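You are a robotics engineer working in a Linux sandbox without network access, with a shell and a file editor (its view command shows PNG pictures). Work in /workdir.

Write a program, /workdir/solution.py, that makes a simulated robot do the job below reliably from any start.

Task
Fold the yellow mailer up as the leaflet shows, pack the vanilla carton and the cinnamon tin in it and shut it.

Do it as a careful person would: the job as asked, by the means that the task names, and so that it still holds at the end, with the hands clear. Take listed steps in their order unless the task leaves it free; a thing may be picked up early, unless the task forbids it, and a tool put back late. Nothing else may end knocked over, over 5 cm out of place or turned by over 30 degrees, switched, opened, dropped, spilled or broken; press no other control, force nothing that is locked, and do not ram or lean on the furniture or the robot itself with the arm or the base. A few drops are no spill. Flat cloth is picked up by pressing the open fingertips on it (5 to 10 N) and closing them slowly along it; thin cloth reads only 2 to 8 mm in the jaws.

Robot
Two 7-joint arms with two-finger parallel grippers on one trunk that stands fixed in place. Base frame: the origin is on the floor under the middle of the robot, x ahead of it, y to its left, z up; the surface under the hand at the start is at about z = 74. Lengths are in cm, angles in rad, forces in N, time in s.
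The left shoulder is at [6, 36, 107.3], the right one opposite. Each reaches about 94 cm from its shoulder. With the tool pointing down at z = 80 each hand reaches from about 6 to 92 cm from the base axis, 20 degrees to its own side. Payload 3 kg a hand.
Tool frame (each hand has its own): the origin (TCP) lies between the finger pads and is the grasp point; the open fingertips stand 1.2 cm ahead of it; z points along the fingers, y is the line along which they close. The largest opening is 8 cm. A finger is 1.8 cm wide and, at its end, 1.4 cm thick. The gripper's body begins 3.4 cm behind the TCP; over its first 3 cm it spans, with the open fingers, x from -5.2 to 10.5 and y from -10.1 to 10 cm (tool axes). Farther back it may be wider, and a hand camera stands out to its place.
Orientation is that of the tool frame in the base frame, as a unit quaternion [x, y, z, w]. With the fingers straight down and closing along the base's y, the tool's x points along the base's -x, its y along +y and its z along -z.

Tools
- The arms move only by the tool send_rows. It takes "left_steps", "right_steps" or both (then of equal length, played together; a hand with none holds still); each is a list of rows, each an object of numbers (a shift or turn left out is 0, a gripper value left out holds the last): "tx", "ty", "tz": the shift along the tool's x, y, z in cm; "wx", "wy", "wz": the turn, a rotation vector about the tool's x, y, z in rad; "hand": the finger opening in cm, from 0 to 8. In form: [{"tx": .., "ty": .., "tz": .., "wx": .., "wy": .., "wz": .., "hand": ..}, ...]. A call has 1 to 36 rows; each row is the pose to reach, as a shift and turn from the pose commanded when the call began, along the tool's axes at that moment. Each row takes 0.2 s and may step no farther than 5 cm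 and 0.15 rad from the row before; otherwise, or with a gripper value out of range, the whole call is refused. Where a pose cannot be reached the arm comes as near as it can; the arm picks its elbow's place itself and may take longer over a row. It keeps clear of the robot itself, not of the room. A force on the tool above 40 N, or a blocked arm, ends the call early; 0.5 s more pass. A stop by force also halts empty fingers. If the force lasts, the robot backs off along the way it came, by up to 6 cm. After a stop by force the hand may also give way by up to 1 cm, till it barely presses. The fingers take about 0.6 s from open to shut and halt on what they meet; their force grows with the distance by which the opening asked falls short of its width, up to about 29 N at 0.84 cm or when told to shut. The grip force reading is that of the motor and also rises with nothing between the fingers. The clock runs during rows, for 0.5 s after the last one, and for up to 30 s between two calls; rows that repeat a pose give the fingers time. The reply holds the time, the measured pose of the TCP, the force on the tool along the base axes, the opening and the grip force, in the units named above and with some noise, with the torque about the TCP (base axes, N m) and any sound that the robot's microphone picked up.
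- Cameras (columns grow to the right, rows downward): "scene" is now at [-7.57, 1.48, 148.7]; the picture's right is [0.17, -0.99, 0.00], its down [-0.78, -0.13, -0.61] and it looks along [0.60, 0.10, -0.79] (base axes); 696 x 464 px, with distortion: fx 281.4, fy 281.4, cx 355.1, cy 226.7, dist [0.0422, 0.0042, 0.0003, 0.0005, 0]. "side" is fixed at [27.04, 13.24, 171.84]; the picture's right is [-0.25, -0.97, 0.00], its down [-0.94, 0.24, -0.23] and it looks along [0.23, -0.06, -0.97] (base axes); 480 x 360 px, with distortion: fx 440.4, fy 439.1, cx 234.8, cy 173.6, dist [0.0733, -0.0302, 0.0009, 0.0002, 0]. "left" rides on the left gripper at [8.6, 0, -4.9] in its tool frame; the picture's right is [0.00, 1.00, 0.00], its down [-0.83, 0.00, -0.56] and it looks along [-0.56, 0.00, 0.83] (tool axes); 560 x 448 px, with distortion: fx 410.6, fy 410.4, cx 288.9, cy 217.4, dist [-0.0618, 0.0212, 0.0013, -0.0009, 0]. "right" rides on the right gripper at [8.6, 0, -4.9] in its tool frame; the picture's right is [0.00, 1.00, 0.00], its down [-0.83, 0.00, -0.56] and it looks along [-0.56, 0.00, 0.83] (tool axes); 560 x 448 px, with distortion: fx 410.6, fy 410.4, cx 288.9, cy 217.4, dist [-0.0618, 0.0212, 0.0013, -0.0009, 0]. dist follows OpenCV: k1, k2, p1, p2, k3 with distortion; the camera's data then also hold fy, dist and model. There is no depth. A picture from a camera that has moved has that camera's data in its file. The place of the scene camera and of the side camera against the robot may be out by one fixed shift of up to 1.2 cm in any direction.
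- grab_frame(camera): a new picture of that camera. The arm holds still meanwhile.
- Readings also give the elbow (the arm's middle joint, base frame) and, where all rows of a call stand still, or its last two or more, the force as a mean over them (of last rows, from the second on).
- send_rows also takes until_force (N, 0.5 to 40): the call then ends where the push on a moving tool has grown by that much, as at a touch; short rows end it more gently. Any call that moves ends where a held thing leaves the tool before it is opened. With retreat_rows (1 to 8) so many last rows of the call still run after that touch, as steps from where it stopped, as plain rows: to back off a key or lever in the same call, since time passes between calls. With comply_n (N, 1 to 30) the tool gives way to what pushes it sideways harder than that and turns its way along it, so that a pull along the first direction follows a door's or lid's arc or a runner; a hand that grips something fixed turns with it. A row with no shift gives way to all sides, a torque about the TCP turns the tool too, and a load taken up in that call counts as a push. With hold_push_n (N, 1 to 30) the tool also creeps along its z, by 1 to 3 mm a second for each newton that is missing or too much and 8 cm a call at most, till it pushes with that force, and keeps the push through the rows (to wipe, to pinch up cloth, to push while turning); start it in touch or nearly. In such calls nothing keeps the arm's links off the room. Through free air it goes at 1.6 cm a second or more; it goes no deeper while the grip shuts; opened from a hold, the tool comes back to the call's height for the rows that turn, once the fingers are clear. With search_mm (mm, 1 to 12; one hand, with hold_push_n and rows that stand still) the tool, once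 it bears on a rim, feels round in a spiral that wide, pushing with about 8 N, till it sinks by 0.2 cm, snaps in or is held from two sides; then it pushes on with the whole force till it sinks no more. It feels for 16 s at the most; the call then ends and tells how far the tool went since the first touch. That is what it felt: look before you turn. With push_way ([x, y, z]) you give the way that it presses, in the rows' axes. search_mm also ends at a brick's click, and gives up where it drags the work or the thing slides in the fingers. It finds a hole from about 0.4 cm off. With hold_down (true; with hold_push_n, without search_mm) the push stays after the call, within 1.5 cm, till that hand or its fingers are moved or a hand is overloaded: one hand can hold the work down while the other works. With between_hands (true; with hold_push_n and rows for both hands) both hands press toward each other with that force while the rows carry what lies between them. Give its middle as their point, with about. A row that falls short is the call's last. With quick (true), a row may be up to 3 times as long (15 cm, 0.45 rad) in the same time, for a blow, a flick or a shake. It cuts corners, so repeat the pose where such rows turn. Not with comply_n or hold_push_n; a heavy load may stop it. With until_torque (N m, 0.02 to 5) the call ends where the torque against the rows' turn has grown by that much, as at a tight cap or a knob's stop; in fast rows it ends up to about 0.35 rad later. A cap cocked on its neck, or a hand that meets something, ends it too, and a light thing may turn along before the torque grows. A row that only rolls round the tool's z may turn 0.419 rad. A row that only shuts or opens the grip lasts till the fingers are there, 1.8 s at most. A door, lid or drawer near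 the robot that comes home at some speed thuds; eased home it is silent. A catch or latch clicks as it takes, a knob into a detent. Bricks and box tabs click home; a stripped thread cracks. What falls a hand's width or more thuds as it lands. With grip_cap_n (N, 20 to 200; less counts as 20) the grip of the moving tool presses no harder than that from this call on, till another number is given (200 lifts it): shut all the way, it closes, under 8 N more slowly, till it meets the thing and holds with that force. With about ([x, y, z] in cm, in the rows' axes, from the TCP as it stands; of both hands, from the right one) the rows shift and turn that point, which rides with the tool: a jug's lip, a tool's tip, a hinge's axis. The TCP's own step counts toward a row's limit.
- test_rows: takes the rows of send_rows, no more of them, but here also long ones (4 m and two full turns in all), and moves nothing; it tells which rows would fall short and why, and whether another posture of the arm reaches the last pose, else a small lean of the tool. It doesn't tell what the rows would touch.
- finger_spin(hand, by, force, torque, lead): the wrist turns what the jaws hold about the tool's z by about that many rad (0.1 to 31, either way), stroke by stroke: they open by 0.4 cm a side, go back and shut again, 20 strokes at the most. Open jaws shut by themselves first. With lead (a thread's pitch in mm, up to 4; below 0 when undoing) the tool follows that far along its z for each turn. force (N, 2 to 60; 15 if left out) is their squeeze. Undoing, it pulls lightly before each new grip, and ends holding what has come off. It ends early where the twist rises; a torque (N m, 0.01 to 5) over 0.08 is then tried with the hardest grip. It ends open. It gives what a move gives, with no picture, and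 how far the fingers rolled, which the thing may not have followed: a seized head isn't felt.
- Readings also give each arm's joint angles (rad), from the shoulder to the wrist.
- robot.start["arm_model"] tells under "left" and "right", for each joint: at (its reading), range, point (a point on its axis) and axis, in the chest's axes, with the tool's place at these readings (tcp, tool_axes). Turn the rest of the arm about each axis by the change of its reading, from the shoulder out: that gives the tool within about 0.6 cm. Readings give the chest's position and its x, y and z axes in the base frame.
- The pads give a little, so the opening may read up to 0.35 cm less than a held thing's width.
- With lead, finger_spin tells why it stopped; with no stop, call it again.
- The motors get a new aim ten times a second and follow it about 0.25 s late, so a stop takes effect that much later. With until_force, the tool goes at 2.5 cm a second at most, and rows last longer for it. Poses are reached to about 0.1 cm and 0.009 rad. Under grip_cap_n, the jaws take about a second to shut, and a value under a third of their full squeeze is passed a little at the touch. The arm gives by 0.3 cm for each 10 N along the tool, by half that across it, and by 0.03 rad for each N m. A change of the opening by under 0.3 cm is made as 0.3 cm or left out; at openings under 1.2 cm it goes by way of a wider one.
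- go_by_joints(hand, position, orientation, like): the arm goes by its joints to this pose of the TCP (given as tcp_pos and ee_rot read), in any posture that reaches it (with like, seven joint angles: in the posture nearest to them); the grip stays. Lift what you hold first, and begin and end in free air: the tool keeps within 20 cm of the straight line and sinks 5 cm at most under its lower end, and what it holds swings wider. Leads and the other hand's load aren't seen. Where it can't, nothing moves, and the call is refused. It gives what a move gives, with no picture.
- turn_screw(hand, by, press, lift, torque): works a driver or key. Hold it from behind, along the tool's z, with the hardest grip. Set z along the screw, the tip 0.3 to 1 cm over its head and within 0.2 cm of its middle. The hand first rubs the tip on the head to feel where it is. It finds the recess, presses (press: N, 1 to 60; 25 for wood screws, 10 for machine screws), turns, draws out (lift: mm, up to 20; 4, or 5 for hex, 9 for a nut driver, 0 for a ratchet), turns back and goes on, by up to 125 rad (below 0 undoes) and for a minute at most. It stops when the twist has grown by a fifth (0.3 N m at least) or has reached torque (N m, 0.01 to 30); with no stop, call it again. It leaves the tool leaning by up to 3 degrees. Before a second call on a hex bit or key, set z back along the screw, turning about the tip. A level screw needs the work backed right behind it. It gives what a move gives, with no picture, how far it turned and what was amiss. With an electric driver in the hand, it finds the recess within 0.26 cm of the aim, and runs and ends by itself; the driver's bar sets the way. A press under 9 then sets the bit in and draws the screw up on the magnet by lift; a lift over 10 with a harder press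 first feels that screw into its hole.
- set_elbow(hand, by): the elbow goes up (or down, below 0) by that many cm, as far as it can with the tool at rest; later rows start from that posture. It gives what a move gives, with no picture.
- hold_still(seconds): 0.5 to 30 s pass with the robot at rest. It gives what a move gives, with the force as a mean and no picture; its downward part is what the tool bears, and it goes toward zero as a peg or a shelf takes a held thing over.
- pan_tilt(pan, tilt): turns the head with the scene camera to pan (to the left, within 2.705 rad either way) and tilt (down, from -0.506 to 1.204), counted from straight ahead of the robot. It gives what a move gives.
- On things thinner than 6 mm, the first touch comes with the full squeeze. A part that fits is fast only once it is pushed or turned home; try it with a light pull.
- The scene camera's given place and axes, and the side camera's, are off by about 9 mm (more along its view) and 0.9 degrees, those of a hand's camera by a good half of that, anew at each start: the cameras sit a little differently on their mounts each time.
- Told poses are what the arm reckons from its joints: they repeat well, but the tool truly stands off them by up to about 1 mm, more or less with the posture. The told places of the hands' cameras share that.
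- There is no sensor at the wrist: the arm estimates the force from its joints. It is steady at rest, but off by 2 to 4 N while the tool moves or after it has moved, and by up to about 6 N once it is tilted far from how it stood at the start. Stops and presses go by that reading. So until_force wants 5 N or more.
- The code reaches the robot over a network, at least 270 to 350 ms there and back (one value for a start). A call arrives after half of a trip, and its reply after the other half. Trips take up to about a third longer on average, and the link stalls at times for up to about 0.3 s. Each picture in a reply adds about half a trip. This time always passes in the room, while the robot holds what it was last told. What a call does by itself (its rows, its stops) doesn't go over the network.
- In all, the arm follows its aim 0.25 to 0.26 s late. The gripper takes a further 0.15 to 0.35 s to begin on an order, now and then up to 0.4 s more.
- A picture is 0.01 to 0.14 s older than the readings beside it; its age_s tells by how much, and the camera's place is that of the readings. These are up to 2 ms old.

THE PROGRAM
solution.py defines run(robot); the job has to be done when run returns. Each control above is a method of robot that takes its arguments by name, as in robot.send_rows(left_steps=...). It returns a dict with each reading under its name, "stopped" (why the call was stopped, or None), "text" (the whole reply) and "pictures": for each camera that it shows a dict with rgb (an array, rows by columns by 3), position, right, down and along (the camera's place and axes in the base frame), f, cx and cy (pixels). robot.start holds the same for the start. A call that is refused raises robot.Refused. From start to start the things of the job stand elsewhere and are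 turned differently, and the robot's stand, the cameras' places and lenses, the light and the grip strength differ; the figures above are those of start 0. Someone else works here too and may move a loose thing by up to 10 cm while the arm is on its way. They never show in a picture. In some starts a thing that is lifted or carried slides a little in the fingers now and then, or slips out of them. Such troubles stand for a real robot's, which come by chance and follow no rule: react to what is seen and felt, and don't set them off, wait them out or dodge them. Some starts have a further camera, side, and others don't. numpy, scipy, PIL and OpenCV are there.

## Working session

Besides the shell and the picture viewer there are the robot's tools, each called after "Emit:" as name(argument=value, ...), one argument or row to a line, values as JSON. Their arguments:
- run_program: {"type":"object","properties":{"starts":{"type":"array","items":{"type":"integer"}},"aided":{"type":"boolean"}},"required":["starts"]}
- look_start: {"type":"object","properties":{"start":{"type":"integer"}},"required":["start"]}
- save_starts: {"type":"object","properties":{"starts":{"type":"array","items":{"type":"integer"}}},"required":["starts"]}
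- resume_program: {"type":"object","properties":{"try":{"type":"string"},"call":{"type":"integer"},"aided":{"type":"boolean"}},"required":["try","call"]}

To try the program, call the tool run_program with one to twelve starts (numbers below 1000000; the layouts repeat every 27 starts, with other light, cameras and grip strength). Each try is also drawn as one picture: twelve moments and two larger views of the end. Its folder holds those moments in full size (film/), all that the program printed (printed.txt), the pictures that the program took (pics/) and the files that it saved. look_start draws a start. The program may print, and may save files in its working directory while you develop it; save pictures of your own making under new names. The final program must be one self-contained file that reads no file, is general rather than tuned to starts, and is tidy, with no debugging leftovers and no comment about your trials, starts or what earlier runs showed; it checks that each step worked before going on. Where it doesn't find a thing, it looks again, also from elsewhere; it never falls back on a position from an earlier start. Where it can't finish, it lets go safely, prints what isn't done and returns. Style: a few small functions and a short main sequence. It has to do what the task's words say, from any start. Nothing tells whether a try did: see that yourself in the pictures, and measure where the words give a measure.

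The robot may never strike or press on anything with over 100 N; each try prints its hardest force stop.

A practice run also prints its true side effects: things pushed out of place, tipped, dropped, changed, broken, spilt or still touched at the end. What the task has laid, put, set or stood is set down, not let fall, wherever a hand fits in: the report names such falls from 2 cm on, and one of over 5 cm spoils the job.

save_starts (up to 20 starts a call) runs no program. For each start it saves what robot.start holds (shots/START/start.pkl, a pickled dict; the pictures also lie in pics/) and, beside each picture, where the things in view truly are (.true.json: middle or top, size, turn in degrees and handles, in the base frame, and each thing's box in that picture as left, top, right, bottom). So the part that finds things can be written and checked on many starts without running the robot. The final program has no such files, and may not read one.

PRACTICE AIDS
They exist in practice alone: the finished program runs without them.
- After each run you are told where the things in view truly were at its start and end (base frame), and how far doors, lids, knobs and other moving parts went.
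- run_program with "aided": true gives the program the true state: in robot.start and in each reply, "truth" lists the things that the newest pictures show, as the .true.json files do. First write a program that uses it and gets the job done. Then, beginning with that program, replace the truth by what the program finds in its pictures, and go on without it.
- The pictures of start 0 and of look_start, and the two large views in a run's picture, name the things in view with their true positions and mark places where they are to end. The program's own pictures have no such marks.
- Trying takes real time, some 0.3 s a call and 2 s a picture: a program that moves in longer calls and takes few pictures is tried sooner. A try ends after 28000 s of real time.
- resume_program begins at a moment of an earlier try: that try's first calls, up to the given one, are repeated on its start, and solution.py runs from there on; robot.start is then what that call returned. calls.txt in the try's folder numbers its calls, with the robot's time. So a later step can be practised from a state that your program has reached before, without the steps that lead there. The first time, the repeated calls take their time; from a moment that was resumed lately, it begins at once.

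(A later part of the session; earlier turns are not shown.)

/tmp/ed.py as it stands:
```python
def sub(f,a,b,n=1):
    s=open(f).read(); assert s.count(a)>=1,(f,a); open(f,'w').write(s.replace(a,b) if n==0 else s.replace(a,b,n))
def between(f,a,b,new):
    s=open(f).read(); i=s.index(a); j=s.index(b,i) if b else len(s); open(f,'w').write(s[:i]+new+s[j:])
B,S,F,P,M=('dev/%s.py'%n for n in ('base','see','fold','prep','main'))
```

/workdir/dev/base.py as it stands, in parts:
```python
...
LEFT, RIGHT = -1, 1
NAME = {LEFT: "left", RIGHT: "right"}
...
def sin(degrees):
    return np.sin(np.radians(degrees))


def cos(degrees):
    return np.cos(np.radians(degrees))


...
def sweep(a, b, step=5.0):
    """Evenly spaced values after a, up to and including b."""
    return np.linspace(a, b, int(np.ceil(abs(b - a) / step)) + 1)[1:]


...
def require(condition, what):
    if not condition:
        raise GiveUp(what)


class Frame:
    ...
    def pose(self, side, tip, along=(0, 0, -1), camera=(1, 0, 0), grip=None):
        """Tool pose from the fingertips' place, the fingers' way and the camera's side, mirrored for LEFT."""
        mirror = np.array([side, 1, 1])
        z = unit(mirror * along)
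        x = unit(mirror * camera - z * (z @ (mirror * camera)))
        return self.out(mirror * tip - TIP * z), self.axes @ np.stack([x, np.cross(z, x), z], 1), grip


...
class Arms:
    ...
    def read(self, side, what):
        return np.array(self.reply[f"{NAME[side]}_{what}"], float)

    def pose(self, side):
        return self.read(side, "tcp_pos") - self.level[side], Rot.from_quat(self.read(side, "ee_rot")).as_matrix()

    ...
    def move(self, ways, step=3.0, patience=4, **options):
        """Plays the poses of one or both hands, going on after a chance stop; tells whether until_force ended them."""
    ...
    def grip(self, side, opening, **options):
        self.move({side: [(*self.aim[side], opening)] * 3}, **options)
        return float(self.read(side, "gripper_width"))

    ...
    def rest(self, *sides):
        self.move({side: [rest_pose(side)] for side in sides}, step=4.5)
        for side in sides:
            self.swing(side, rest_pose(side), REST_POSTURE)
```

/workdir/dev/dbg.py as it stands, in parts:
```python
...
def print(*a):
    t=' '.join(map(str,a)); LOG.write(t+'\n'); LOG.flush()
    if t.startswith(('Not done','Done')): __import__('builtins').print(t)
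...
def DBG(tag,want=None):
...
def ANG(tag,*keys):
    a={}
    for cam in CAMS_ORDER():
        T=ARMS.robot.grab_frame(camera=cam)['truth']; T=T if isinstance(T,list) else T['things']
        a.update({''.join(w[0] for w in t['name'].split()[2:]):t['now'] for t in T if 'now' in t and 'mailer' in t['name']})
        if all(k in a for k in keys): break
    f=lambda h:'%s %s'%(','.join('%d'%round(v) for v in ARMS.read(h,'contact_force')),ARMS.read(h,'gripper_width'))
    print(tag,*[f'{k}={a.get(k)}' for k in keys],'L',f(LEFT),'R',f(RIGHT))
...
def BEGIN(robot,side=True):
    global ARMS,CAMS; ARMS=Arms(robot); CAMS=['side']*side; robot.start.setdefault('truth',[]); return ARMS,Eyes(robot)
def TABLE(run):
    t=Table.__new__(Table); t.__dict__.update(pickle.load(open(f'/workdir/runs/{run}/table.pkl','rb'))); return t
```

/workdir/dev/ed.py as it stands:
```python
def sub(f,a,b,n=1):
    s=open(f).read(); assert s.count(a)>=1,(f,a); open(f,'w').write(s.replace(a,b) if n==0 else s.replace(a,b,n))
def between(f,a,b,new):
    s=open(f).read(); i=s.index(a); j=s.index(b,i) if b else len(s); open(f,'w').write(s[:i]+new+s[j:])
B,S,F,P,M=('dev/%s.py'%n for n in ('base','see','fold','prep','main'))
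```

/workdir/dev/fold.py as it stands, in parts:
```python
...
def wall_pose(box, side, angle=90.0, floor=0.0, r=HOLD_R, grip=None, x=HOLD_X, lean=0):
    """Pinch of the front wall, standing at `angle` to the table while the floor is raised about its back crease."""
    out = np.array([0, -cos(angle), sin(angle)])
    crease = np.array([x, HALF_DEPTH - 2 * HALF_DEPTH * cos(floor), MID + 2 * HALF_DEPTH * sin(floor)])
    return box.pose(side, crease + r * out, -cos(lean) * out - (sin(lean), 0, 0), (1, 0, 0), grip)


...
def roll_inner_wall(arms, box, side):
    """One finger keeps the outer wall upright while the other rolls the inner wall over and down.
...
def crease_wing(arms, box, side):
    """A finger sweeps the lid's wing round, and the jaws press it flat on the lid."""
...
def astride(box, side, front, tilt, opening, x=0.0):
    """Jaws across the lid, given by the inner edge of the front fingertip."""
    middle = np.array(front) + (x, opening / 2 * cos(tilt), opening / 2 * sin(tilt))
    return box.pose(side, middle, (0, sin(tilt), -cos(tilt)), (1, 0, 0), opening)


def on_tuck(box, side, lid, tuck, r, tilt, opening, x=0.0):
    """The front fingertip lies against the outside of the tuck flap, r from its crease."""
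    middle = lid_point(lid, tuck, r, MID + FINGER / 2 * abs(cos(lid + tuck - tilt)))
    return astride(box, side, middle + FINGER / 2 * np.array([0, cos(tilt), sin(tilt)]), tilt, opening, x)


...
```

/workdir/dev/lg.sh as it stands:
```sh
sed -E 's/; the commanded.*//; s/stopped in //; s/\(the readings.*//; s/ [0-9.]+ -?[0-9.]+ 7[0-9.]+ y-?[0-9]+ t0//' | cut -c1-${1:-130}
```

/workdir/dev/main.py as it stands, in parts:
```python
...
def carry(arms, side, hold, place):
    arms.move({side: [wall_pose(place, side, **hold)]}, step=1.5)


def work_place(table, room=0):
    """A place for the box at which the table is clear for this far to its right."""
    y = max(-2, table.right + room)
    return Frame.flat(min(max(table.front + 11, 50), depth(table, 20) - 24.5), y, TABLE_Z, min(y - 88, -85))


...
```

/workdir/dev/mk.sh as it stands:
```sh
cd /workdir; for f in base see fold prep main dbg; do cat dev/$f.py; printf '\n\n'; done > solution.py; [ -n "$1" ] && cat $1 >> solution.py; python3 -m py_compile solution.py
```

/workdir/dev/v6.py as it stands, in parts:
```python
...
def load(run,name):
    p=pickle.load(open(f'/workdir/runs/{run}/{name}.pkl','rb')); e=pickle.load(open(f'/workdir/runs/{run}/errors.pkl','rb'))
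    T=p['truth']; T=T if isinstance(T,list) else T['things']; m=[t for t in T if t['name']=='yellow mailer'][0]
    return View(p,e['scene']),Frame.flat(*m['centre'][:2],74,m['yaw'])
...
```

```bash
cd /workdir; cat dev/see.py; cat dev/v6.py; cat dev/v7.py
```

```text
TABLE_Z, CLEAR_WIDTH, CARD, ITEM_HEIGHT = 74.0, 81.0, 0.3, 1.7
Item = namedtuple("Item", "name size red side")
CARTON = Item("vanilla carton", (3.0, 8.5), (0.04, 0.22), LEFT)
TIN = Item("cinnamon tin", (4.2, 6.2), (0.16, 1.0), RIGHT)
HALF_OUTLINE = np.array([
    (1.1, -11.27), (8.4, -11.25), (8.7, -11.05), (10.9, -10.93), (13.47, -9.5), (13.47, -5.58), (14.6, -5.53),
    (15, -5.12), (21.15, -4.85), (21.15, 4.85), (15, 5.12), (14.6, 5.53), (13.47, 5.58), (13.47, 9.5), (10.9, 10.93),
    (8.7, 11.05), (8.2, 11.5), (9.7, 12.25), (11.1, 13.5), (12.72, 15.9), (12.72, 19.3), (7.85, 21), (7.7, 21.7),
    (7.27, 21.8), (7.27, 25.1), (6.7, 26.25), (5.4, 26.98)])
OUTLINE = np.vstack([HALF_OUTLINE, HALF_OUTLINE[::-1] * (-1, 1)])


class View:
    """A picture, with its camera's pose corrected by `error` (a shift and a turn in the camera's axes)."""

    def __init__(self, picture, error):
        self.picture, self.error = picture, error
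        self.rgb = picture["rgb"].astype(np.float32)
        self.axes = np.stack([picture["right"], picture["down"], picture["along"]], 1)

    def project(self, points):
        c = self.picture
        seen = (np.asarray(points) - c["position"]) @ self.axes @ Rot.from_rotvec(self.error[3:]).as_matrix()
        seen = seen - self.error[:3]
        x, y = np.moveaxis(seen[..., :2] / np.maximum(seen[..., 2:], 1), -1, 0)
        k1, k2, p1, p2, k3 = c.get("dist", np.zeros(5))
        r = np.minimum(x * x + y * y, 3)
        bulge = 1 + r * (k1 + r * (k2 + r * k3))
        return np.stack([c["cx"] + c["f"] * (x * bulge + 2 * p1 * x * y + p2 * (r + 2 * x * x)),
                         c["cy"] + c.get("fy", c["f"]) * (y * bulge + 2 * p2 * x * y + p1 * (r + 2 * y * y))], -1)

    def sample(self, points):
        """Colours at a 2-d array of points; NaN outside the picture."""
        return cv2.remap(self.rgb, self.project(points).astype(np.float32), None, cv2.INTER_LINEAR,
                         borderValue=(np.nan,) * 3)

    def plan(self, frame, xs, ys):
        """The picture as a map of this frame's xy plane, indexed [x, y]."""
        return self.sample(frame.out(np.stack(np.meshgrid(xs, ys, [0.0], indexing="ij"), -1)[:, :, 0]))


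def yellowness(rgb):
    r, g, b = np.moveaxis(rgb, -1, 0)
    return (2 * g - 0.7 * r - 1.3 * b) / (r + g + b + 60)


def match(view, feature, outlines, middle, span, step):
    """Best fit of the outlines, keyed by yaw, within `span` of `middle`: its score (up to 1) and its frame."""
    size = int(max(np.abs(outline).max() for outline in outlines.values()) / step) + 5
    grid = step * np.arange(-size - span // step, size + span // step + 1)
    plan = feature(view.plan(Frame.flat(*middle, 0), grid, grid))
    slopes = np.nan_to_num(np.dstack(np.gradient(cv2.GaussianBlur(plan, None, 1.2))))
    slopes /= np.linalg.norm(slopes, axis=2, keepdims=True) + 0.01
    fits = []
    for yaw, outline in outlines.items():
        shape = np.zeros((2 * size + 1,) * 2, np.float32)
        cv2.fillPoly(shape, [np.int32((outline[:, ::-1] / step + size) * 16)], 1, shift=4)
        border = np.dstack(np.gradient(cv2.GaussianBlur(shape, None, 1.2)))
        score = cv2.matchTemplate(slopes, border, cv2.TM_CCORR) / np.linalg.norm(border, axis=2).sum()
        i, j = np.unravel_index(score.argmax(), score.shape)
        fits.append((score[i, j], middle[0] + grid[i + size], middle[1] + grid[j + size], TABLE_Z, yaw))
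    return max(fits)[0], Frame.flat(*max(fits)[1:])


def spun(outline, yaw):
    return outline @ turn((0, 0, 1), yaw)[:2, :2].T


def match_blank(view, near=None):
    yaws = np.arange(0, 360, 3) if near is None else near.yaw + np.arange(-6, 7, 1.5)
    middle, span = ((55, 0), 40) if near is None else (near.origin[:2], 6)
    return match(view, yellowness, {yaw: spun(OUTLINE, yaw) for yaw in yaws}, (*middle, TABLE_Z + CARD), span, 0.5)


def match_item(view, item, near):
    """Fits the item's silhouette, top and sides together, in a close view; None if it is not there."""
    def contrast(rgb):
        rgb = cv2.GaussianBlur(rgb, None, 1)
        return darkness(rgb) - 3 * yellowness(rgb)
    camera = view.picture["position"]
    tops = {yaw: spun(rectangle(*item.size), yaw) for yaw in range(0, 180, 2)}
    for span in (12, 2):
        foot = (camera - near)[:2] * ITEM_HEIGHT / (camera[2] - TABLE_Z)
        outlines = {yaw: cv2.convexHull(np.float32([*top, *(top + foot)]))[:, 0] for yaw, top in tops.items()}
        score, frame = match(view, contrast, outlines, (*near[:2], TABLE_Z + ITEM_HEIGHT), span, 0.05 + span / 80)
        near = frame.origin
    top = view.plan(frame.shifted((0, 0, ITEM_HEIGHT)), *(np.arange(-0.4 * s, 0.4 * s, 0.06) for s in item.size))
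    red, dark = np.percentile(redness(np.nan_to_num(top)), 75), darkness(np.nan_to_num(top))
    lettering = np.median((cv2.GaussianBlur(dark, None, 1) - cv2.GaussianBlur(dark, None, 4)).std(0))
    print('   item', item.name, round(float(score), 2), round(float(red), 2), round(float(lettering), 3), near.round(2), frame.yaw.round())  # DEV
    return frame if score > 0.42 and lettering > 0.012 and (red > 0.26) == (item is TIN) else None


def redness(rgb):
    r, g, b = np.moveaxis(rgb, -1, 0)
    return (r - g) / (r + g + b + 60)


def darkness(rgb):
    return -0.25 * np.log(rgb[..., 1] + 20)


def glow(rgb):
    return yellowness(rgb) - darkness(rgb)


def shade(rgb):
    """High on yellow card that is turned from the light, and lower on wood, also in a shadow."""
    return 0.25 * np.log((rgb[..., 1] + 12) / (rgb[..., 2] + 12)) + 0.5 * darkness(rgb)


def search_item(view, item, low, high):
    """Dark patches of the item's size and colour that have a lighter ground on all sides, the best first."""
    step, found = 0.25, []
    middle, span = (low + high) / 2, np.linalg.norm(high - low) / 2 + 8
    grid = np.arange(-span, span, step)
    wide, long = (int(length / step) | 1 for length in item.size)
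    for yaw in range(0, 180, 10):
        frame = Frame.flat(*middle, TABLE_Z + ITEM_HEIGHT / 2, yaw)
        plan = np.nan_to_num(view.plan(frame, grid, grid))
        dark = cv2.morphologyEx(darkness(plan), cv2.MORPH_CLOSE, np.ones((5, 5)))
        sides = [np.roll(cv2.blur(dark, box), way * (length // 2 + 7), axis)
                 for axis, box, length in ((0, (long, 4), wide), (1, (4, wide), long)) for way in (-1, 1)]
        score = cv2.blur(dark, (long, wide)) - 0.7 * np.max(sides, 0) - 0.3 * np.mean(sides, 0)
        red = redness(cv2.blur(plan, (long - 4, wide - 4)))
        grain = cv2.blur(np.abs(darkness(plan) - dark), (long - 4, wide - 4))
        score += np.minimum(grain, score.clip(0))
        score *= (red > item.red[0]) & (red < item.red[1])
        for i, j in np.argwhere((score == cv2.dilate(score, np.ones((15, 15)))) & (score > 0.02)):
            x, y, _ = frame.out((grid[i], grid[j], 0))
            if low[0] < x < high[0] and low[1] < y < high[1]:
                found.append((score[i, j], x, y, TABLE_Z))
    places = []
    for _, *place in sorted(found, reverse=True):
        if all(np.linalg.norm(other - place) > 5 for other in places):
            places.append(np.array(place))
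    return places


def border(feature, corners, z, closed=False):
    """A model edge: points along a line at height z, normals to its right, and the feature that falls that way."""
    corners = np.array([*corners, *corners[:closed]], float)
    points, normals = [], []
    for a, b in zip(corners, corners[1:]):
        for t in np.arange(0.5, np.linalg.norm(b - a) - 0.3, 0.7):
            points.append([*(a + t * unit(b - a)), z])
            normals.append([unit(b - a)[1], -unit(b - a)[0], 0])
    return np.array(points), np.array(normals), feature


BLANK_RIM = border(yellowness, OUTLINE, CARD, closed=True)
BOX_EDGES = (border(shade, [(-8.5, -5.35), (8.5, -5.35)], 0), border(shade, [(8, -5.35), (-8, -5.35)], 6.04),
             border(yellowness, [(8.97, -5), (8.97, 5)], 6.1), border(yellowness, [(-8.97, 5), (-8.97, -5)], 6.1))
LID_HINGE = border(glow, [(7.5, 5.54), (-7.5, 5.54)], 6.1)


def find_edges(view, frame, model, reach, least=0.025):
    """Looks along the model's normals for the steepest fall of its feature.

    Returns the model points that have one, and for each a line in the picture (normal and offset)."""
    points, normals = frame.out(model[0]), model[1] @ frame.axes.T
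    start = view.project(points)
    pixel = 0.1 / np.linalg.norm(view.project(points + 0.1 * normals) - start, axis=1).clip(0.05)
    count = int(reach / np.median(pixel) * 2) + 5
    offsets = np.arange(-count, count + 1) * pixel[:, None] / 2
    profile = model[2](view.sample(points[:, None] + offsets[..., None] * normals[:, None]))
    fall = np.nan_to_num(sum(profile[:, k:k - 8 or None] * w for k, w in enumerate((1, 2, 3, 2, 0, -2, -3, -2, -1))) / 8)
    best = fall[:, 1:-1].argmax(1) + 1
    before, peak, after = (fall[np.arange(len(fall)), best + k] for k in (-1, 0, 1))
    offset = (best + 4 - count + (after - before) / (2 * (2 * peak - before - after) + 1e-9)) * pixel / 2
    found = points + offset.clip(-2 * reach, 2 * reach)[:, None] * normals
    good = (peak > least) & (peak >= before) & (peak >= after)
    way = view.project(found + 0.1 * np.cross(frame.axes[:, 2], normals)) - view.project(found)
    across = way[:, ::-1] * (1, -1) / np.linalg.norm(way, axis=1, keepdims=True).clip(1e-9)
    return model[0][good], across[good], (across * view.project(found)).sum(1)[good]


def misfit(view, frame, edges):
    points, across, offset = edges
    return (view.project(frame.out(points)) * across).sum(1) - offset


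def calibrate(views, errors, near):
    """Fits the cameras' mounting errors to several views of the flat blank, and returns the blank's frame."""
    frames = [match_blank(view, near)[1] for view in views]
    spread = np.repeat([0.6, 0.012], 3)
    values = np.r_[frames[-1].origin[:2], frames[-1].yaw, np.zeros(6 * len(errors))]

    def residuals(v):
        for error, new in zip(errors, v[3:].reshape(-1, 6)):
            error[:] = new * spread
        frame = Frame.flat(v[0], v[1], TABLE_Z, v[2])
        return np.concatenate([misfit(view, frame, e) for view, e in zip(views, edges)] + [v[3:] * 0.5])
    for reach, slack in ((1.2, 5.0), (0.7, 1.0), (0.4, 0.5)):
        edges = [find_edges(view, frame, BLANK_RIM, reach) for view, frame in zip(views, frames)]
        values = least_squares(residuals, values, loss="soft_l1" if slack > 1 else "cauchy", f_scale=slack).x
        frames = [Frame.flat(values[0], values[1], TABLE_Z, values[2])] * len(views)
    return frames[0], np.mean(np.abs(residuals(values)) < 1)


def refine(view, frame, *models):
    """Slides and turns a frame on the table until the models' edges lie on the picture's; also gives their share."""
    for reach in (1.2, 0.6, 0.4):
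        edges = [np.concatenate(part) for part in zip(*(find_edges(view, frame, model, reach) for model in models))]
        if len(edges[0]) < 8:
            return frame, 0.0
        fit = least_squares(lambda v: misfit(view, Frame.flat(*v[:2], TABLE_Z, v[2]), edges),
                            [*frame.origin[:2], frame.yaw], loss="soft_l1" if reach > 1 else "cauchy")
        frame = Frame.flat(*fit.x[:2], TABLE_Z, fit.x[2])
    return frame, np.sum(np.abs(fit.fun) < 1) / sum(len(model[0]) for model in models)


def match_box(view, near):
    """The folded box, sought within 12 cm and 45 degrees of where it was left; also gives the share of edges seen."""
    places = near.origin + [(x, y, 0) for x, y in product(np.arange(-12, 12.1, 0.5), repeat=2)]
    fits = []
    for yaw in near.yaw + np.arange(-45, 46, 5):
        axes, score = turn((0, 0, 1), yaw), 0
        for points, normals, feature in BOX_EDGES:
            inside, outside = (feature(view.sample(places[:, None] + (points + way * normals)[::2] @ axes.T)) for way in (-0.5, 0.5))
            score += np.nan_to_num(inside - outside).clip(-0.06, 0.06).mean(1)
        fits.append((score.max(), *places[score.argmax()], yaw))
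    return refine(view, Frame.flat(*max(fits)[1:]), *BOX_EDGES)


def looks_shut(view, near):
    """Only a shut lid lies bright from the front wall's top to its hinge."""
    box = refine(view, near, *BOX_EDGES, LID_HINGE)[0]
    shares = [np.sum(np.abs(misfit(view, box, find_edges(view, box, model, 0.5))) < 1.5) / len(model[0])
              for model in (BOX_EDGES[1], LID_HINGE)]
    print('   lid', np.round(shares, 2), near.into(box.origin).round(1))  # DEV
    return box.near(near, 1.5, 5) and min(shares) > 0.4


def floor_cover(view, box, side):
    """The share of one half of the box's floor that is hidden by something not yellow."""
    floor = yellowness(view.plan(box.shifted((0, 0, 2)), side * np.arange(-6.5, 6.6, 0.25), np.arange(-1.2, 1.3, 0.25)))
    return np.mean(floor[len(floor) // 2:] < 0.55 * np.percentile(floor, 90))


class Table:
    """The clear part of the table: its front edge, its two sides, and how far back it reaches at each y."""

    def __init__(self, view):
        xs, self.ys = np.arange(18, 105, 0.25), np.arange(-70, 75, 0.25)
        plan = np.nan_to_num(view.plan(Frame.flat(0, 0, TABLE_Z, 0), xs, self.ys))
        ahead = np.abs(self.ys + 5) < 25
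        light = np.median(np.log(plan[xs < 60][:, ahead].sum(2) + 60), 1)
        self.front = xs[np.argmax(light[4:] - light[:-4]) + 2]
        warmth = (plan[..., 0] - plan[..., 2]) / (plan.sum(2) + 60)
        warmth /= np.median(warmth[(xs > self.front + 20) & (xs < self.front + 38)][:, ahead])
        across = np.percentile(warmth[(xs > self.front + 2) & (xs < self.front + 35)], 85, 0)
        self.left = self.ys[np.argmax((across < 0.3) & (self.ys > 0))]
        self.right = self.left - CLEAR_WIDTH
        pale = (warmth < 0.6) & (xs > self.front + 35)[:, None] & (self.ys > self.right) & (self.ys < self.left - 2)
        taken = np.uint8(np.ones_like(pale) * (xs > self.front + 52)[:, None])
        for patch in cv2.findContours(np.uint8(pale), cv2.RETR_EXTERNAL, cv2.CHAIN_APPROX_SIMPLE)[0]:
            if cv2.contourArea(cv2.convexHull(patch)) > 1500:
                cv2.fillPoly(taken, [cv2.convexHull(patch)], 1)
        self.backs = minimum_filter1d(xs[np.argmax(taken, 0)] - 1, 17)

    def back(self, y):
        return np.interp(np.minimum(y, self.left - 5), self.ys, self.backs)


def rectangle(width, length):
    return np.array([(1, -1), (1, 1), (-1, 1), (-1, -1)]) * (width / 2, length / 2)


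class Eyes:
    """Takes pictures, and keeps each camera's mounting error and where the items were last seen."""

    def __init__(self, robot):
        self.robot, self.seen = robot, {}
        self.errors = {camera: np.zeros(6) for camera in ("scene", "left", "right")}

    def look(self, camera="scene"):
        camera = NAME.get(camera, camera)
        return View(self.robot.grab_frame(camera=camera)["pictures"][camera], self.errors[camera])
import sys,pickle,glob
for f in ('base','see'): exec(open(f'/workdir/dev/{f}.py').read())
def load(run,name):
    p=pickle.load(open(f'/workdir/runs/{run}/{name}.pkl','rb')); e=pickle.load(open(f'/workdir/runs/{run}/errors.pkl','rb'))
    T=p['truth']; T=T if isinstance(T,list) else T['things']; m=[t for t in T if t['name']=='yellow mailer'][0]
    return View(p,e['scene']),Frame.flat(*m['centre'][:2],74,m['yaw'])
def crop(v,f,pts=None,feature=None,k=5):
    c=v.project(f.out([0,2,7])).astype(int); im=v.picture['rgb'][...,::-1] if feature is None else np.dstack([np.uint8((feature(v.rgb)*600+40).clip(0,255))]*3)
    im=cv2.resize(im[c[1]-45:c[1]+40,c[0]-50:c[0]+50],None,fx=k,fy=k,interpolation=cv2.INTER_CUBIC)
    for q in [] if pts is None else v.project(f.out(pts)): cv2.circle(im,tuple(np.int32((q-c+(50,45)+.5)*k)),1,(255,0,0),-1)
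    return im
exec(open('/workdir/dev/v6.py').read())
SET=[]
for run in sorted(glob.glob('/workdir/runs/05[78]_*'))+['/workdir/runs/052_start56']+sorted(glob.glob('/workdir/runs/059_*'))+sorted(glob.glob('/workdir/runs/06*_*')):
  for name in ('tray','packed','wing1','wing-1','wing2','end'):
    try: SET.append((run.split('/')[-1][-3:],name,*load(run.split('/')[-1],name)))
    except Exception as e: pass
```

```bash
cd /workdir; cat > /tmp/e1.py <<'EOF'
exec(open('dev/ed.py').read())
between(F,'def roll_inner_wall','def fold_ears','''def roll_inner_wall(arms, box, side):
    """One finger keeps the outer wall upright while the other rolls the inner wall over and down.

    The jaws shut as they rise, so that the wall's two tabs slide along the floor; the palm then presses them home."""
    clicks = arms.clicks

    def clamp(x, z, tilt, opening, y=-0.6):
        middle = (x - opening / 2 * cos(tilt), y, z + opening / 2 * sin(tilt))
        return box.pose(side, middle, (-sin(tilt), 0, -cos(tilt)), (0, -1, 0), opening)

    def jaws(z, opening):
        return *clamp(9.2, z, 0, 1.5)[:2], opening
    arms.move({side: [clamp(28, 14, 50, 0), clamp(24, 6, 50, 0), clamp(19, 5.5, 50, 0)]}); DBG('behind')
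    arms.move({side: [clamp(14.5, 5.0, 52, 6), clamp(9.2, 5.0, 52, 6)]}, step=1); DBG('45')
    arms.move({side: [clamp(9.1, 4.8, t, np.interp(t, (20, 52), (4.5, 6))) for t in sweep(52, 20)]}); DBG('90')
    arms.move({side: [clamp(9.1, 2.6, 0, 4.3)]}, step=1); DBG('135')
    arms.move({side: [clamp(9.35, 2.9, -10, 4.3)] + [clamp(9.35, 2.7, -10, w) for w in sweep(4.3, 1.9, 0.3)]}); DBG('170')
    for squeeze in (0.8, 0.7, 0.6, 0.7, 0.5, 0.3):
        arms.move({side: [jaws(2.4, 1.9)] * 3}, step=0.5)
        arms.move({side: [jaws(3.3, squeeze)] * 2}, step=0.1); DBG('squeezed')
        if arms.read(side, "gripper_width") < 1.04:
            arms.move({side: [jaws(1.0, None)] * 2}, step=0.15); DBG('pressed')
        if arms.clicks >= clicks + 2:
            break
    arms.grip(side, 3)
    arms.move({side: [clamp(10.25, 1.8, -4, 3), clamp(10.25, 1.0, -4, 3)]}, step=0.3); DBG('seated')
    arms.move({side: [clamp(10.25, 2.5, -4, 3), clamp(10, 9, 0, 3), clamp(20, 16, 0, 3)]})
    arms.rest(side); DBG('out', box)
    require(arms.clicks >= clicks + 2, f"the tabs of the {NAME[side]} wall did not click into their slots")


''')
EOF
python3 /tmp/e1.py; grep -n -E "^7[5-9][0-9]|^8[0-9][0-9]" runs/058_start86/log.txt | sh dev/lg.sh | head -60; head -5 runs/058_start86/calls.txt; awk '{print}' runs/058_start86/calls.txt | sed -n '365,420p' | cut -c1-100
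```

```text
104:758 taken err 0.24 -0.03 yaw 0.3  L 1,1,1 3.89 R -1,-2,2 0.29 
105:773 wing3 l=0 llw=172 L 0,5,-2 0.62 R 0,-2,2 0.29  [vanilla 54.6 7.5 75.2 y6 t0] [cinnamo 54.5 1.0 75.2 y180 t0]
106:792 tuck2 54.2 4.6 74.4 y-81 t3 bw=87.6 l=13 llw=96 tf=58 L 14,9,12 5.94 R -13,-6,0 0.34  [vanilla 53.8 7.8 75.4 y10 t3]
107:808 up err 0.20 0.03 yaw 0.0 bw=89.8 l=5 tf=28 L -1,1,-1 4.03 R 0,-1,0 7.97  [vanilla]
109:816 found err -0.02 0.02 yaw -0.3  L 0,0,1 4.03 R 1,0,0 7.97 
110:830 taken err -0.02 0.02 yaw -0.3  L 0,1,1 0.29 R 0,0,1 7.97 
111:849 wing3 l=0 rlw=172 L 1,0,2 0.29 R -3,-4,0 0.72 
112:865 up err -0.00 -0.05 yaw 0.0 rlw=102 L 0,1,-2 8.0 R 0,1,1 3.22 
114:873 found err 0.02 -0.07 yaw 0.0  L 0,0,-1 8.0 R 0,1,2 3.22 
115:883 press rwt=91 L 0,0,0 8.0 R -2,-3,15 6.02 
116:892 shut1 bw=90.7 l=36 riw=87 rwt=93 L -3,1,7 4.26 R -2,-2,14 6.0 
1 2.7 s send_rows
2 6.4 s go_by_joints
3 11.0 s go_by_joints
4 11.4 s grab_frame
5 15.2 s send_rows
365 744.6 s grab_frame
366 745.1 s grab_frame
367 745.7 s grab_frame
368 752.3 s send_rows
369 753.8 s send_rows
370 756.5 s send_rows
371 758.4 s send_rows
372 758.8 s grab_frame
373 760.6 s send_rows
374 765.5 s send_rows
375 769.9 s send_rows
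376 773.1 s send_rows
377 773.5 s grab_frame
378 777.5 s send_rows
379 781.4 s send_rows
380 782.5 s go_by_joints
381 787.4 s send_rows
382 791.5 s send_rows
383 791.9 s grab_frame
384 795.6 s send_rows
385 798.8 s send_rows
386 800.0 s go_by_joints
387 802.1 s send_rows
388 804.7 s send_rows
389 807.6 s send_rows
390 808.0 s grab_frame
391 811.1 s send_rows
392 814.6 s send_rows
393 815.7 s go_by_joints
394 816.0 s grab_frame
395 816.6 s grab_frame
396 817.4 s grab_frame
397 823.9 s send_rows
398 825.3 s send_rows
399 827.6 s send_rows
400 829.7 s send_rows
401 830.1 s grab_frame
402 831.4 s send_rows
403 836.1 s send_rows
404 840.5 s send_rows
405 848.9 s send_rows
406 849.3 s grab_frame
407 853.4 s send_rows
408 857.1 s send_rows
409 858.3 s go_by_joints
410 860.1 s send_rows
411 862.4 s send_rows
412 865.2 s send_rows
413 865.6 s grab_frame
414 868.7 s send_rows
415 871.8 s send_rows
416 872.9 s go_by_joints
417 873.3 s grab_frame
418 873.9 s grab_frame
419 874.7 s grab_frame
420 879.7 s send_rows
```

```bash
cd /workdir; for s in 83 85 86 88 104; do echo == $s; grep -E " (tuck2|shut1|shut4|shut6|end|press) " runs/058_start$s/log.txt | sh dev/lg.sh 120; grep -A1 tuck2 runs/058_start$s/log.txt | tail -1 | sh dev/lg.sh 80; done; tail -5 runs/058_start86/log.txt | cut -c1-200
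```

```text
== 83
821 tuck2 49.1 -1.7 74.4 y-88 t2 bw=88.2 l=12 llw=96 tf=62 L 14,3,12 5.87 R -10,-2,-2 0.31 
910 press rwt=93 L 0,1,1 8.0 R 2,1,14 6.0 
919 shut1 l=18 rwt=94 tf=111 L -2,0,7 4.25 R 1,2,14 6.0 
926 shut4 bw=91.3 l=63 tf=115 L 0,-1,4 4.99 R 1,1,15 5.99 
936 shut6 l=88 rwt=94 tf=91 L -1,2,3 7.54 R -1,0,-1 5.99 
944 end  L 0,1,0 7.54 R 0,1,1 5.99 
836 up err -0.10 0.00 yaw 0.0 bw=90.3 l=2 tf=30 L 1,0,0 3.97 R 1,-1,-2 7.98 
== 85
646 tuck2 49.6 -1.7 74.4 y-87 t2 bw=88.0 l=13 llw=102 tf=60 L 14,4,12 5.87 R -11,-3,1 0.34 
733 press rwt=93 L 2,0,-2 7.99 R 1,0,14 6.01 
743 shut1 l=19 rwt=95 tf=114 L -1,1,7 4.28 R 0,0,15 6.01 
750 shut4 bw=89.5 l=65 L -3,-1,3 4.89 R 0,0,15 6.01 
759 shut6 bw=91.2 l=88 rwt=94 tf=91 L 1,1,3 7.53 R 0,-2,-1 6.01 
767 end  L 0,-1,0 7.52 R 0,0,0 6.01 
661 up err 0.00 0.10 yaw 0.0 bw=90.4 l=1 tf=29 L 2,-3,0 4.02 R 0,-1,0 7.97 
== 86
792 tuck2 54.2 4.6 74.4 y-81 t3 bw=87.6 l=13 llw=96 tf=58 L 14,9,12 5.94 R -13,-6,0 0.34  [vanilla 53.8 7.8 75.4 y10 t3]
883 press rwt=91 L 0,0,0 8.0 R -2,-3,15 6.02 
892 shut1 bw=90.7 l=36 riw=87 rwt=93 L -3,1,7 4.26 R -2,-2,14 6.0 
900 shut4 l=87 rwt=95 L -2,1,2 4.85 R -1,-2,14 6.02 
910 shut6 fw=91.3 tf=47 L -2,2,9 7.49 R -2,-3,0 6.02 
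918 end  L -1,1,1 7.49 R 0,-1,0 6.02  [vanilla 55.3 8.0 75.1 y6 t0] [cinnamo 55.2 1.4 75.1 y-180 t0]
808 up err 0.20 0.03 yaw 0.0 bw=89.8 l=5 tf=28 L -1,1,-1 4.03 R 0,-1,0 7.97  [va
== 88
635 tuck2 49.5 -0.2 74.4 y-85 t2 bw=88.0 l=12 llw=96 tf=60 L 12,1,12 5.85 R -10,-2,1 0.33 
722 press rwt=94 L 1,1,0 7.98 R 3,4,17 5.97 
731 shut1 bw=91.1 l=19 rwt=95 tf=112 L -2,0,7 4.26 R 3,3,17 5.97 
738 shut4 l=64 tf=115 L -1,0,4 4.98 R 3,4,17 5.97 
748 shut6 l=88 rwt=94 tf=91 L 0,1,5 7.53 R 1,4,1 5.97 
755 end  L 0,0,0 7.53 R 0,2,1 5.97 
650 up err 0.00 0.10 yaw -0.5 bw=90.3 l=2 tf=29 L 1,1,0 3.96 R 1,2,-1 7.98 
== 104
707 tuck2 49.5 -1.5 74.3 y-87 t2 bw=87.9 l=13 llw=102 tf=62 L 9,2,8 5.91 R -8,-2,0 0.32 
791 press rwt=95 L 0,0,1 7.99 R 2,-2,18 6.05 
800 shut1 bw=90.9 l=19 tf=113 L -1,1,6 4.27 R 2,0,19 6.05 
808 shut4 l=65 L -2,-2,2 5.02 R 2,0,18 6.05 
818 shut6 fw=89.2 l=89 rwt=94 tf=91 L 0,1,3 7.64 R 0,-2,0 6.05 
825 end  L 1,-1,-2 7.61 R 1,1,0 6.05 
722 up err -0.20 0.00 yaw 0.0 bw=90.3 l=2 tf=31 L -2,1,0 4.02 R 1,-1,-1 7.97 
900 shut4 54.7 4.5 74.1 y-85 t0 l=87 rwt=95 L -2,1,2 4.85 R -1,-2,14 6.02 
910 shut6 54.9 4.5 74.1 y-85 t0 fw=91.3 tf=47 L -2,2,9 7.49 R -2,-3,0 6.02 
918 end 55.6 4.6 74.1 y-85 t0  L -1,1,1 7.49 R 0,-1,0 6.02  [vanilla 55.3 8.0 75.1 y6 t0] [cinnamo 55.2 1.4 75.1 y-180 t0]
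   lid 0.53 0.41
Not done: shut the mailer (the lid is not seen to be shut).
```

```bash
cd /workdir; grep -c '  !' runs/058_start86/log.txt; grep '  !' runs/058_start86/log.txt | cut -c1-160; cat > dev/x4.py <<'EOF'
def run(robot):
    arms,eyes=BEGIN(robot); R='058_start86'; table=TABLE(R); box=work_place(table,39); side=LEFT
    lv=pickle.load(open(f'/workdir/runs/{R}/level.pkl','rb')); arms.level=lv; arms.aim={s:arms.pose(s) for s in NAME}
    arms.aim[RIGHT]=wall_pose(box,RIGHT,x=5.5,lean=20,r=3)[:2]
    def A(t): ANG(t,'l','tf','bw','llw')
    finger = lambda lid, tuck, r: on_tuck(box, side, lid, tuck, r, -25, 6, 3)
    over = astride(box, side, (0, 8, 28), -10, 4, 16)
    arms.move({side: [over, finger(-8, 0, 9), finger(-8, 0, 2.8)]})
    arms.move({side: [finger(a, 0, 2.8) for a in sweep(-8, 10, 3)]}); A('0')
    f=lambda t: finger(np.interp(t,(0,40,100),(10,11,9)), t, np.interp(t,(0,70),(2.8,3.6)))
    for a,b in ((0,40),(40,70),(70,85),(85,100)):
        arms.move({side: [f(t) for t in sweep(a,b,7)]}); A(b)
    arms.move({side: [finger(t / 10, t, 3.6) for t in sweep(100, 40, 12)] + [finger(0, 0, 9), over]}); A('rest')
    __import__('builtins').print(open('log.txt').read())
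EOF
sh dev/mk.sh dev/x4.py
```

```text
4
  ! 418.8  ['stopped in row 13 (right hand): the held thing left the tool; the commanded pose is now the measured one']
  ! 532.4  ['stopped in row 13 (left hand): the held thing left the tool; the commanded pose is now the measured one']
  ! 623.9  ["stopped in row 9 (left hand): the force on the tool changed by as much as was asked; the commanded pose now lies on the row's line, as far along as
  ! 694.1  ["stopped in row 4 (right hand): the force on the tool changed by as much as was asked; the commanded pose now lies on the row's line, as far along a
```

Emit:
resume_program(
  try="058_start86",
  call=380,
  aided=true,
)

```text
start 86: the program ran to its end; ended at 802 s after 19 calls; force stops 1, the hardest at 40 N; side effects: gift mailer on the floor; gm vanilla on the floor; picture: runs/066_start86/film.png
truly, at the start (base frame, cm): yellow mailer middle [59.1, 6.5, 74.1], turned -97.0 degrees; vanilla carton middle [61.3, 35.0, 74.8], turned 34.0 degrees; yellow mailer inside top [59.5, 6.5, 74.3], turned -97.0 degrees; cinnamon tin middle [63.1, -29.1, 74.8], turned -57.0 degrees; yellow mailer left inner wall middle [61.2, 24.7, 74.1], turned to 0.0 degrees (shut 90.0, open 0.0); yellow mailer left wall top middle [60.8, 21.5, 74.1], turned to 0.0 degrees (shut 90.0, open 0.0); yellow mailer right inner wall middle [56.9, -11.7, 74.1], turned to 0.0 degrees (shut 90.0, open 0.0); yellow mailer left outer wall middle [60.4, 18.2, 74.1], turned to -0.0 degrees (shut 90.0, open 0.0); yellow mailer right wall top middle [57.3, -8.5, 74.1], turned to 0.0 degrees (shut 90.0, open 0.0); yellow mailer left front ear middle [52.2, 18.3, 74.1], turned to -0.0 degrees (shut 90.0, open 0.0); yellow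 mailer right outer wall middle [57.7, -5.2, 74.1], turned to -0.0 degrees (shut 90.0, open 0.0); shredding drum middle [62.5, -39.5, 79.5], turned -90.0 degrees; yellow mailer right back ear middle [66.0, -5.2, 74.1], turned to 0.0 degrees (shut 90.0, open 0.0); yellow mailer left back ear middle [68.5, 16.4, 74.1], turned to 0.0 degrees (shut 90.0, open 0.0); yellow mailer right front ear middle [49.6, -3.3, 74.1], turned to -0.0 degrees (shut 90.0, open 0.0); grater housing middle [72.5, -39.0, 79.0], turned -90.0 degrees
truly, at the end (base frame, cm): yellow mailer middle [73.8, 24.5, 5.5], turned -146.0 degrees; vanilla carton middle [23.6, 25.5, 0.8], turned -150.0 degrees; yellow mailer inside top [73.9, 24.4, 5.1], turned -146.0 degrees; cinnamon tin middle [50.9, -28.3, 74.8], turned 179.0 degrees; yellow dish middle [52.0, -39.0, 76.1], turned -90.0 degrees; shredding drum middle [62.5, -39.5, 79.5], turned -90.0 degrees; grater housing middle [72.5, -39.0, 79.0], turned -90.0 degrees; heat dial middle [75.5, 53.5, 74.8], turned -90.0 degrees
truly, parts that move: yellow mailer left inner wall turns from 90 (shut) to 0 (open) degrees: 0 at the start, 0 to 109.2 on the way, 94.9 at the end; yellow mailer left wall top turns from 90 (shut) to 0 (open) degrees: 0 at the start, 0 to 99.2 on the way, 84.4 at the end; yellow mailer right inner wall turns from 90 (shut) to 0 (open) degrees: 0 at the start, 0 to 109.5 on the way, 91.9 at the end; yellow mailer left outer wall turns from 90 (shut) to 0 (open) degrees: -0 at the start, -2.4 to 90.4 on the way, 89.6 at the end; yellow mailer right wall top turns from 90 (shut) to 0 (open) degrees: 0 at the start, 0 to 99 on the way, 87.4 at the end; yellow mailer left front ear turns from 90 (shut) to 0 (open) degrees: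 -0 at the start, -1.3 to 165.8 on the way, 89.5 at the end; yellow mailer right outer wall turns from 90 (shut) to 0 (open) degrees: -0 at the start, -2.1 to 90.4 on the way, 89.5 at the end; yellow mailer right back ear turns from 90 (shut) to 0 (open) degrees: 0 at the start, 0 to 152.6 on the way, 89.5 at the end
0 l=None tf=None bw=None llw=None L 0,1,0 6.0 R 0,-2,0 0.0
40 l=None tf=None bw=None llw=None L 1,0,-1 6.0 R 0,-2,0 0.0
70 l=None tf=None bw=None llw=None L 0,1,2 6.0 R 0,-2,0 0.0
85 l=None tf=None bw=None llw=None L 0,1,2 6.0 R 0,-2,0 0.0
100 l=None tf=None bw=None llw=None L 0,1,1 6.0 R 0,-2,0 0.0
rest l=None tf=None bw=None llw=None L -1,0,-1 4.0 R 0,-2,0 0.0
```

```bash
cd /workdir; grep -n " tray " runs/058_start86/log.txt | cut -c1-80; awk '$2>570 && $2<595' runs/058_start86/calls.txt
```

```text
75:600 tray err -0.19 0.07 yaw 0.0  L 0,0,-1 3.04 R 1,0,1 8.0 
274 571.1 s send_rows
275 573.2 s send_rows
276 573.5 s grab_frame
277 577.1 s send_rows
278 579.4 s send_rows
279 581.6 s go_by_joints
280 582.0 s grab_frame
281 584.0 s send_rows
282 585.9 s send_rows
283 588.2 s send_rows
284 591.3 s send_rows
285 591.6 s grab_frame
286 594.7 s send_rows
```

```bash
cd /workdir; python3 - <<'EOF'
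s=open('dev/x4.py').read()
s=s.replace("arms.aim[RIGHT]=wall_pose(box,RIGHT,x=5.5,lean=20,r=3)[:2]\n","""arms.aim[RIGHT]=wall_pose(box,RIGHT,x=5.5,lean=20)[:2]
    hold=dict(x=5.5,lean=20,r=3); arms.grip(RIGHT,1.5); carry(arms,RIGHT,hold,box); arms.grip(RIGHT,0); crease_wing(arms,box,LEFT)
""")
open('dev/x4.py','w').write(s)
EOF
sh dev/mk.sh dev/x4.py
```

```text
(no output)
```

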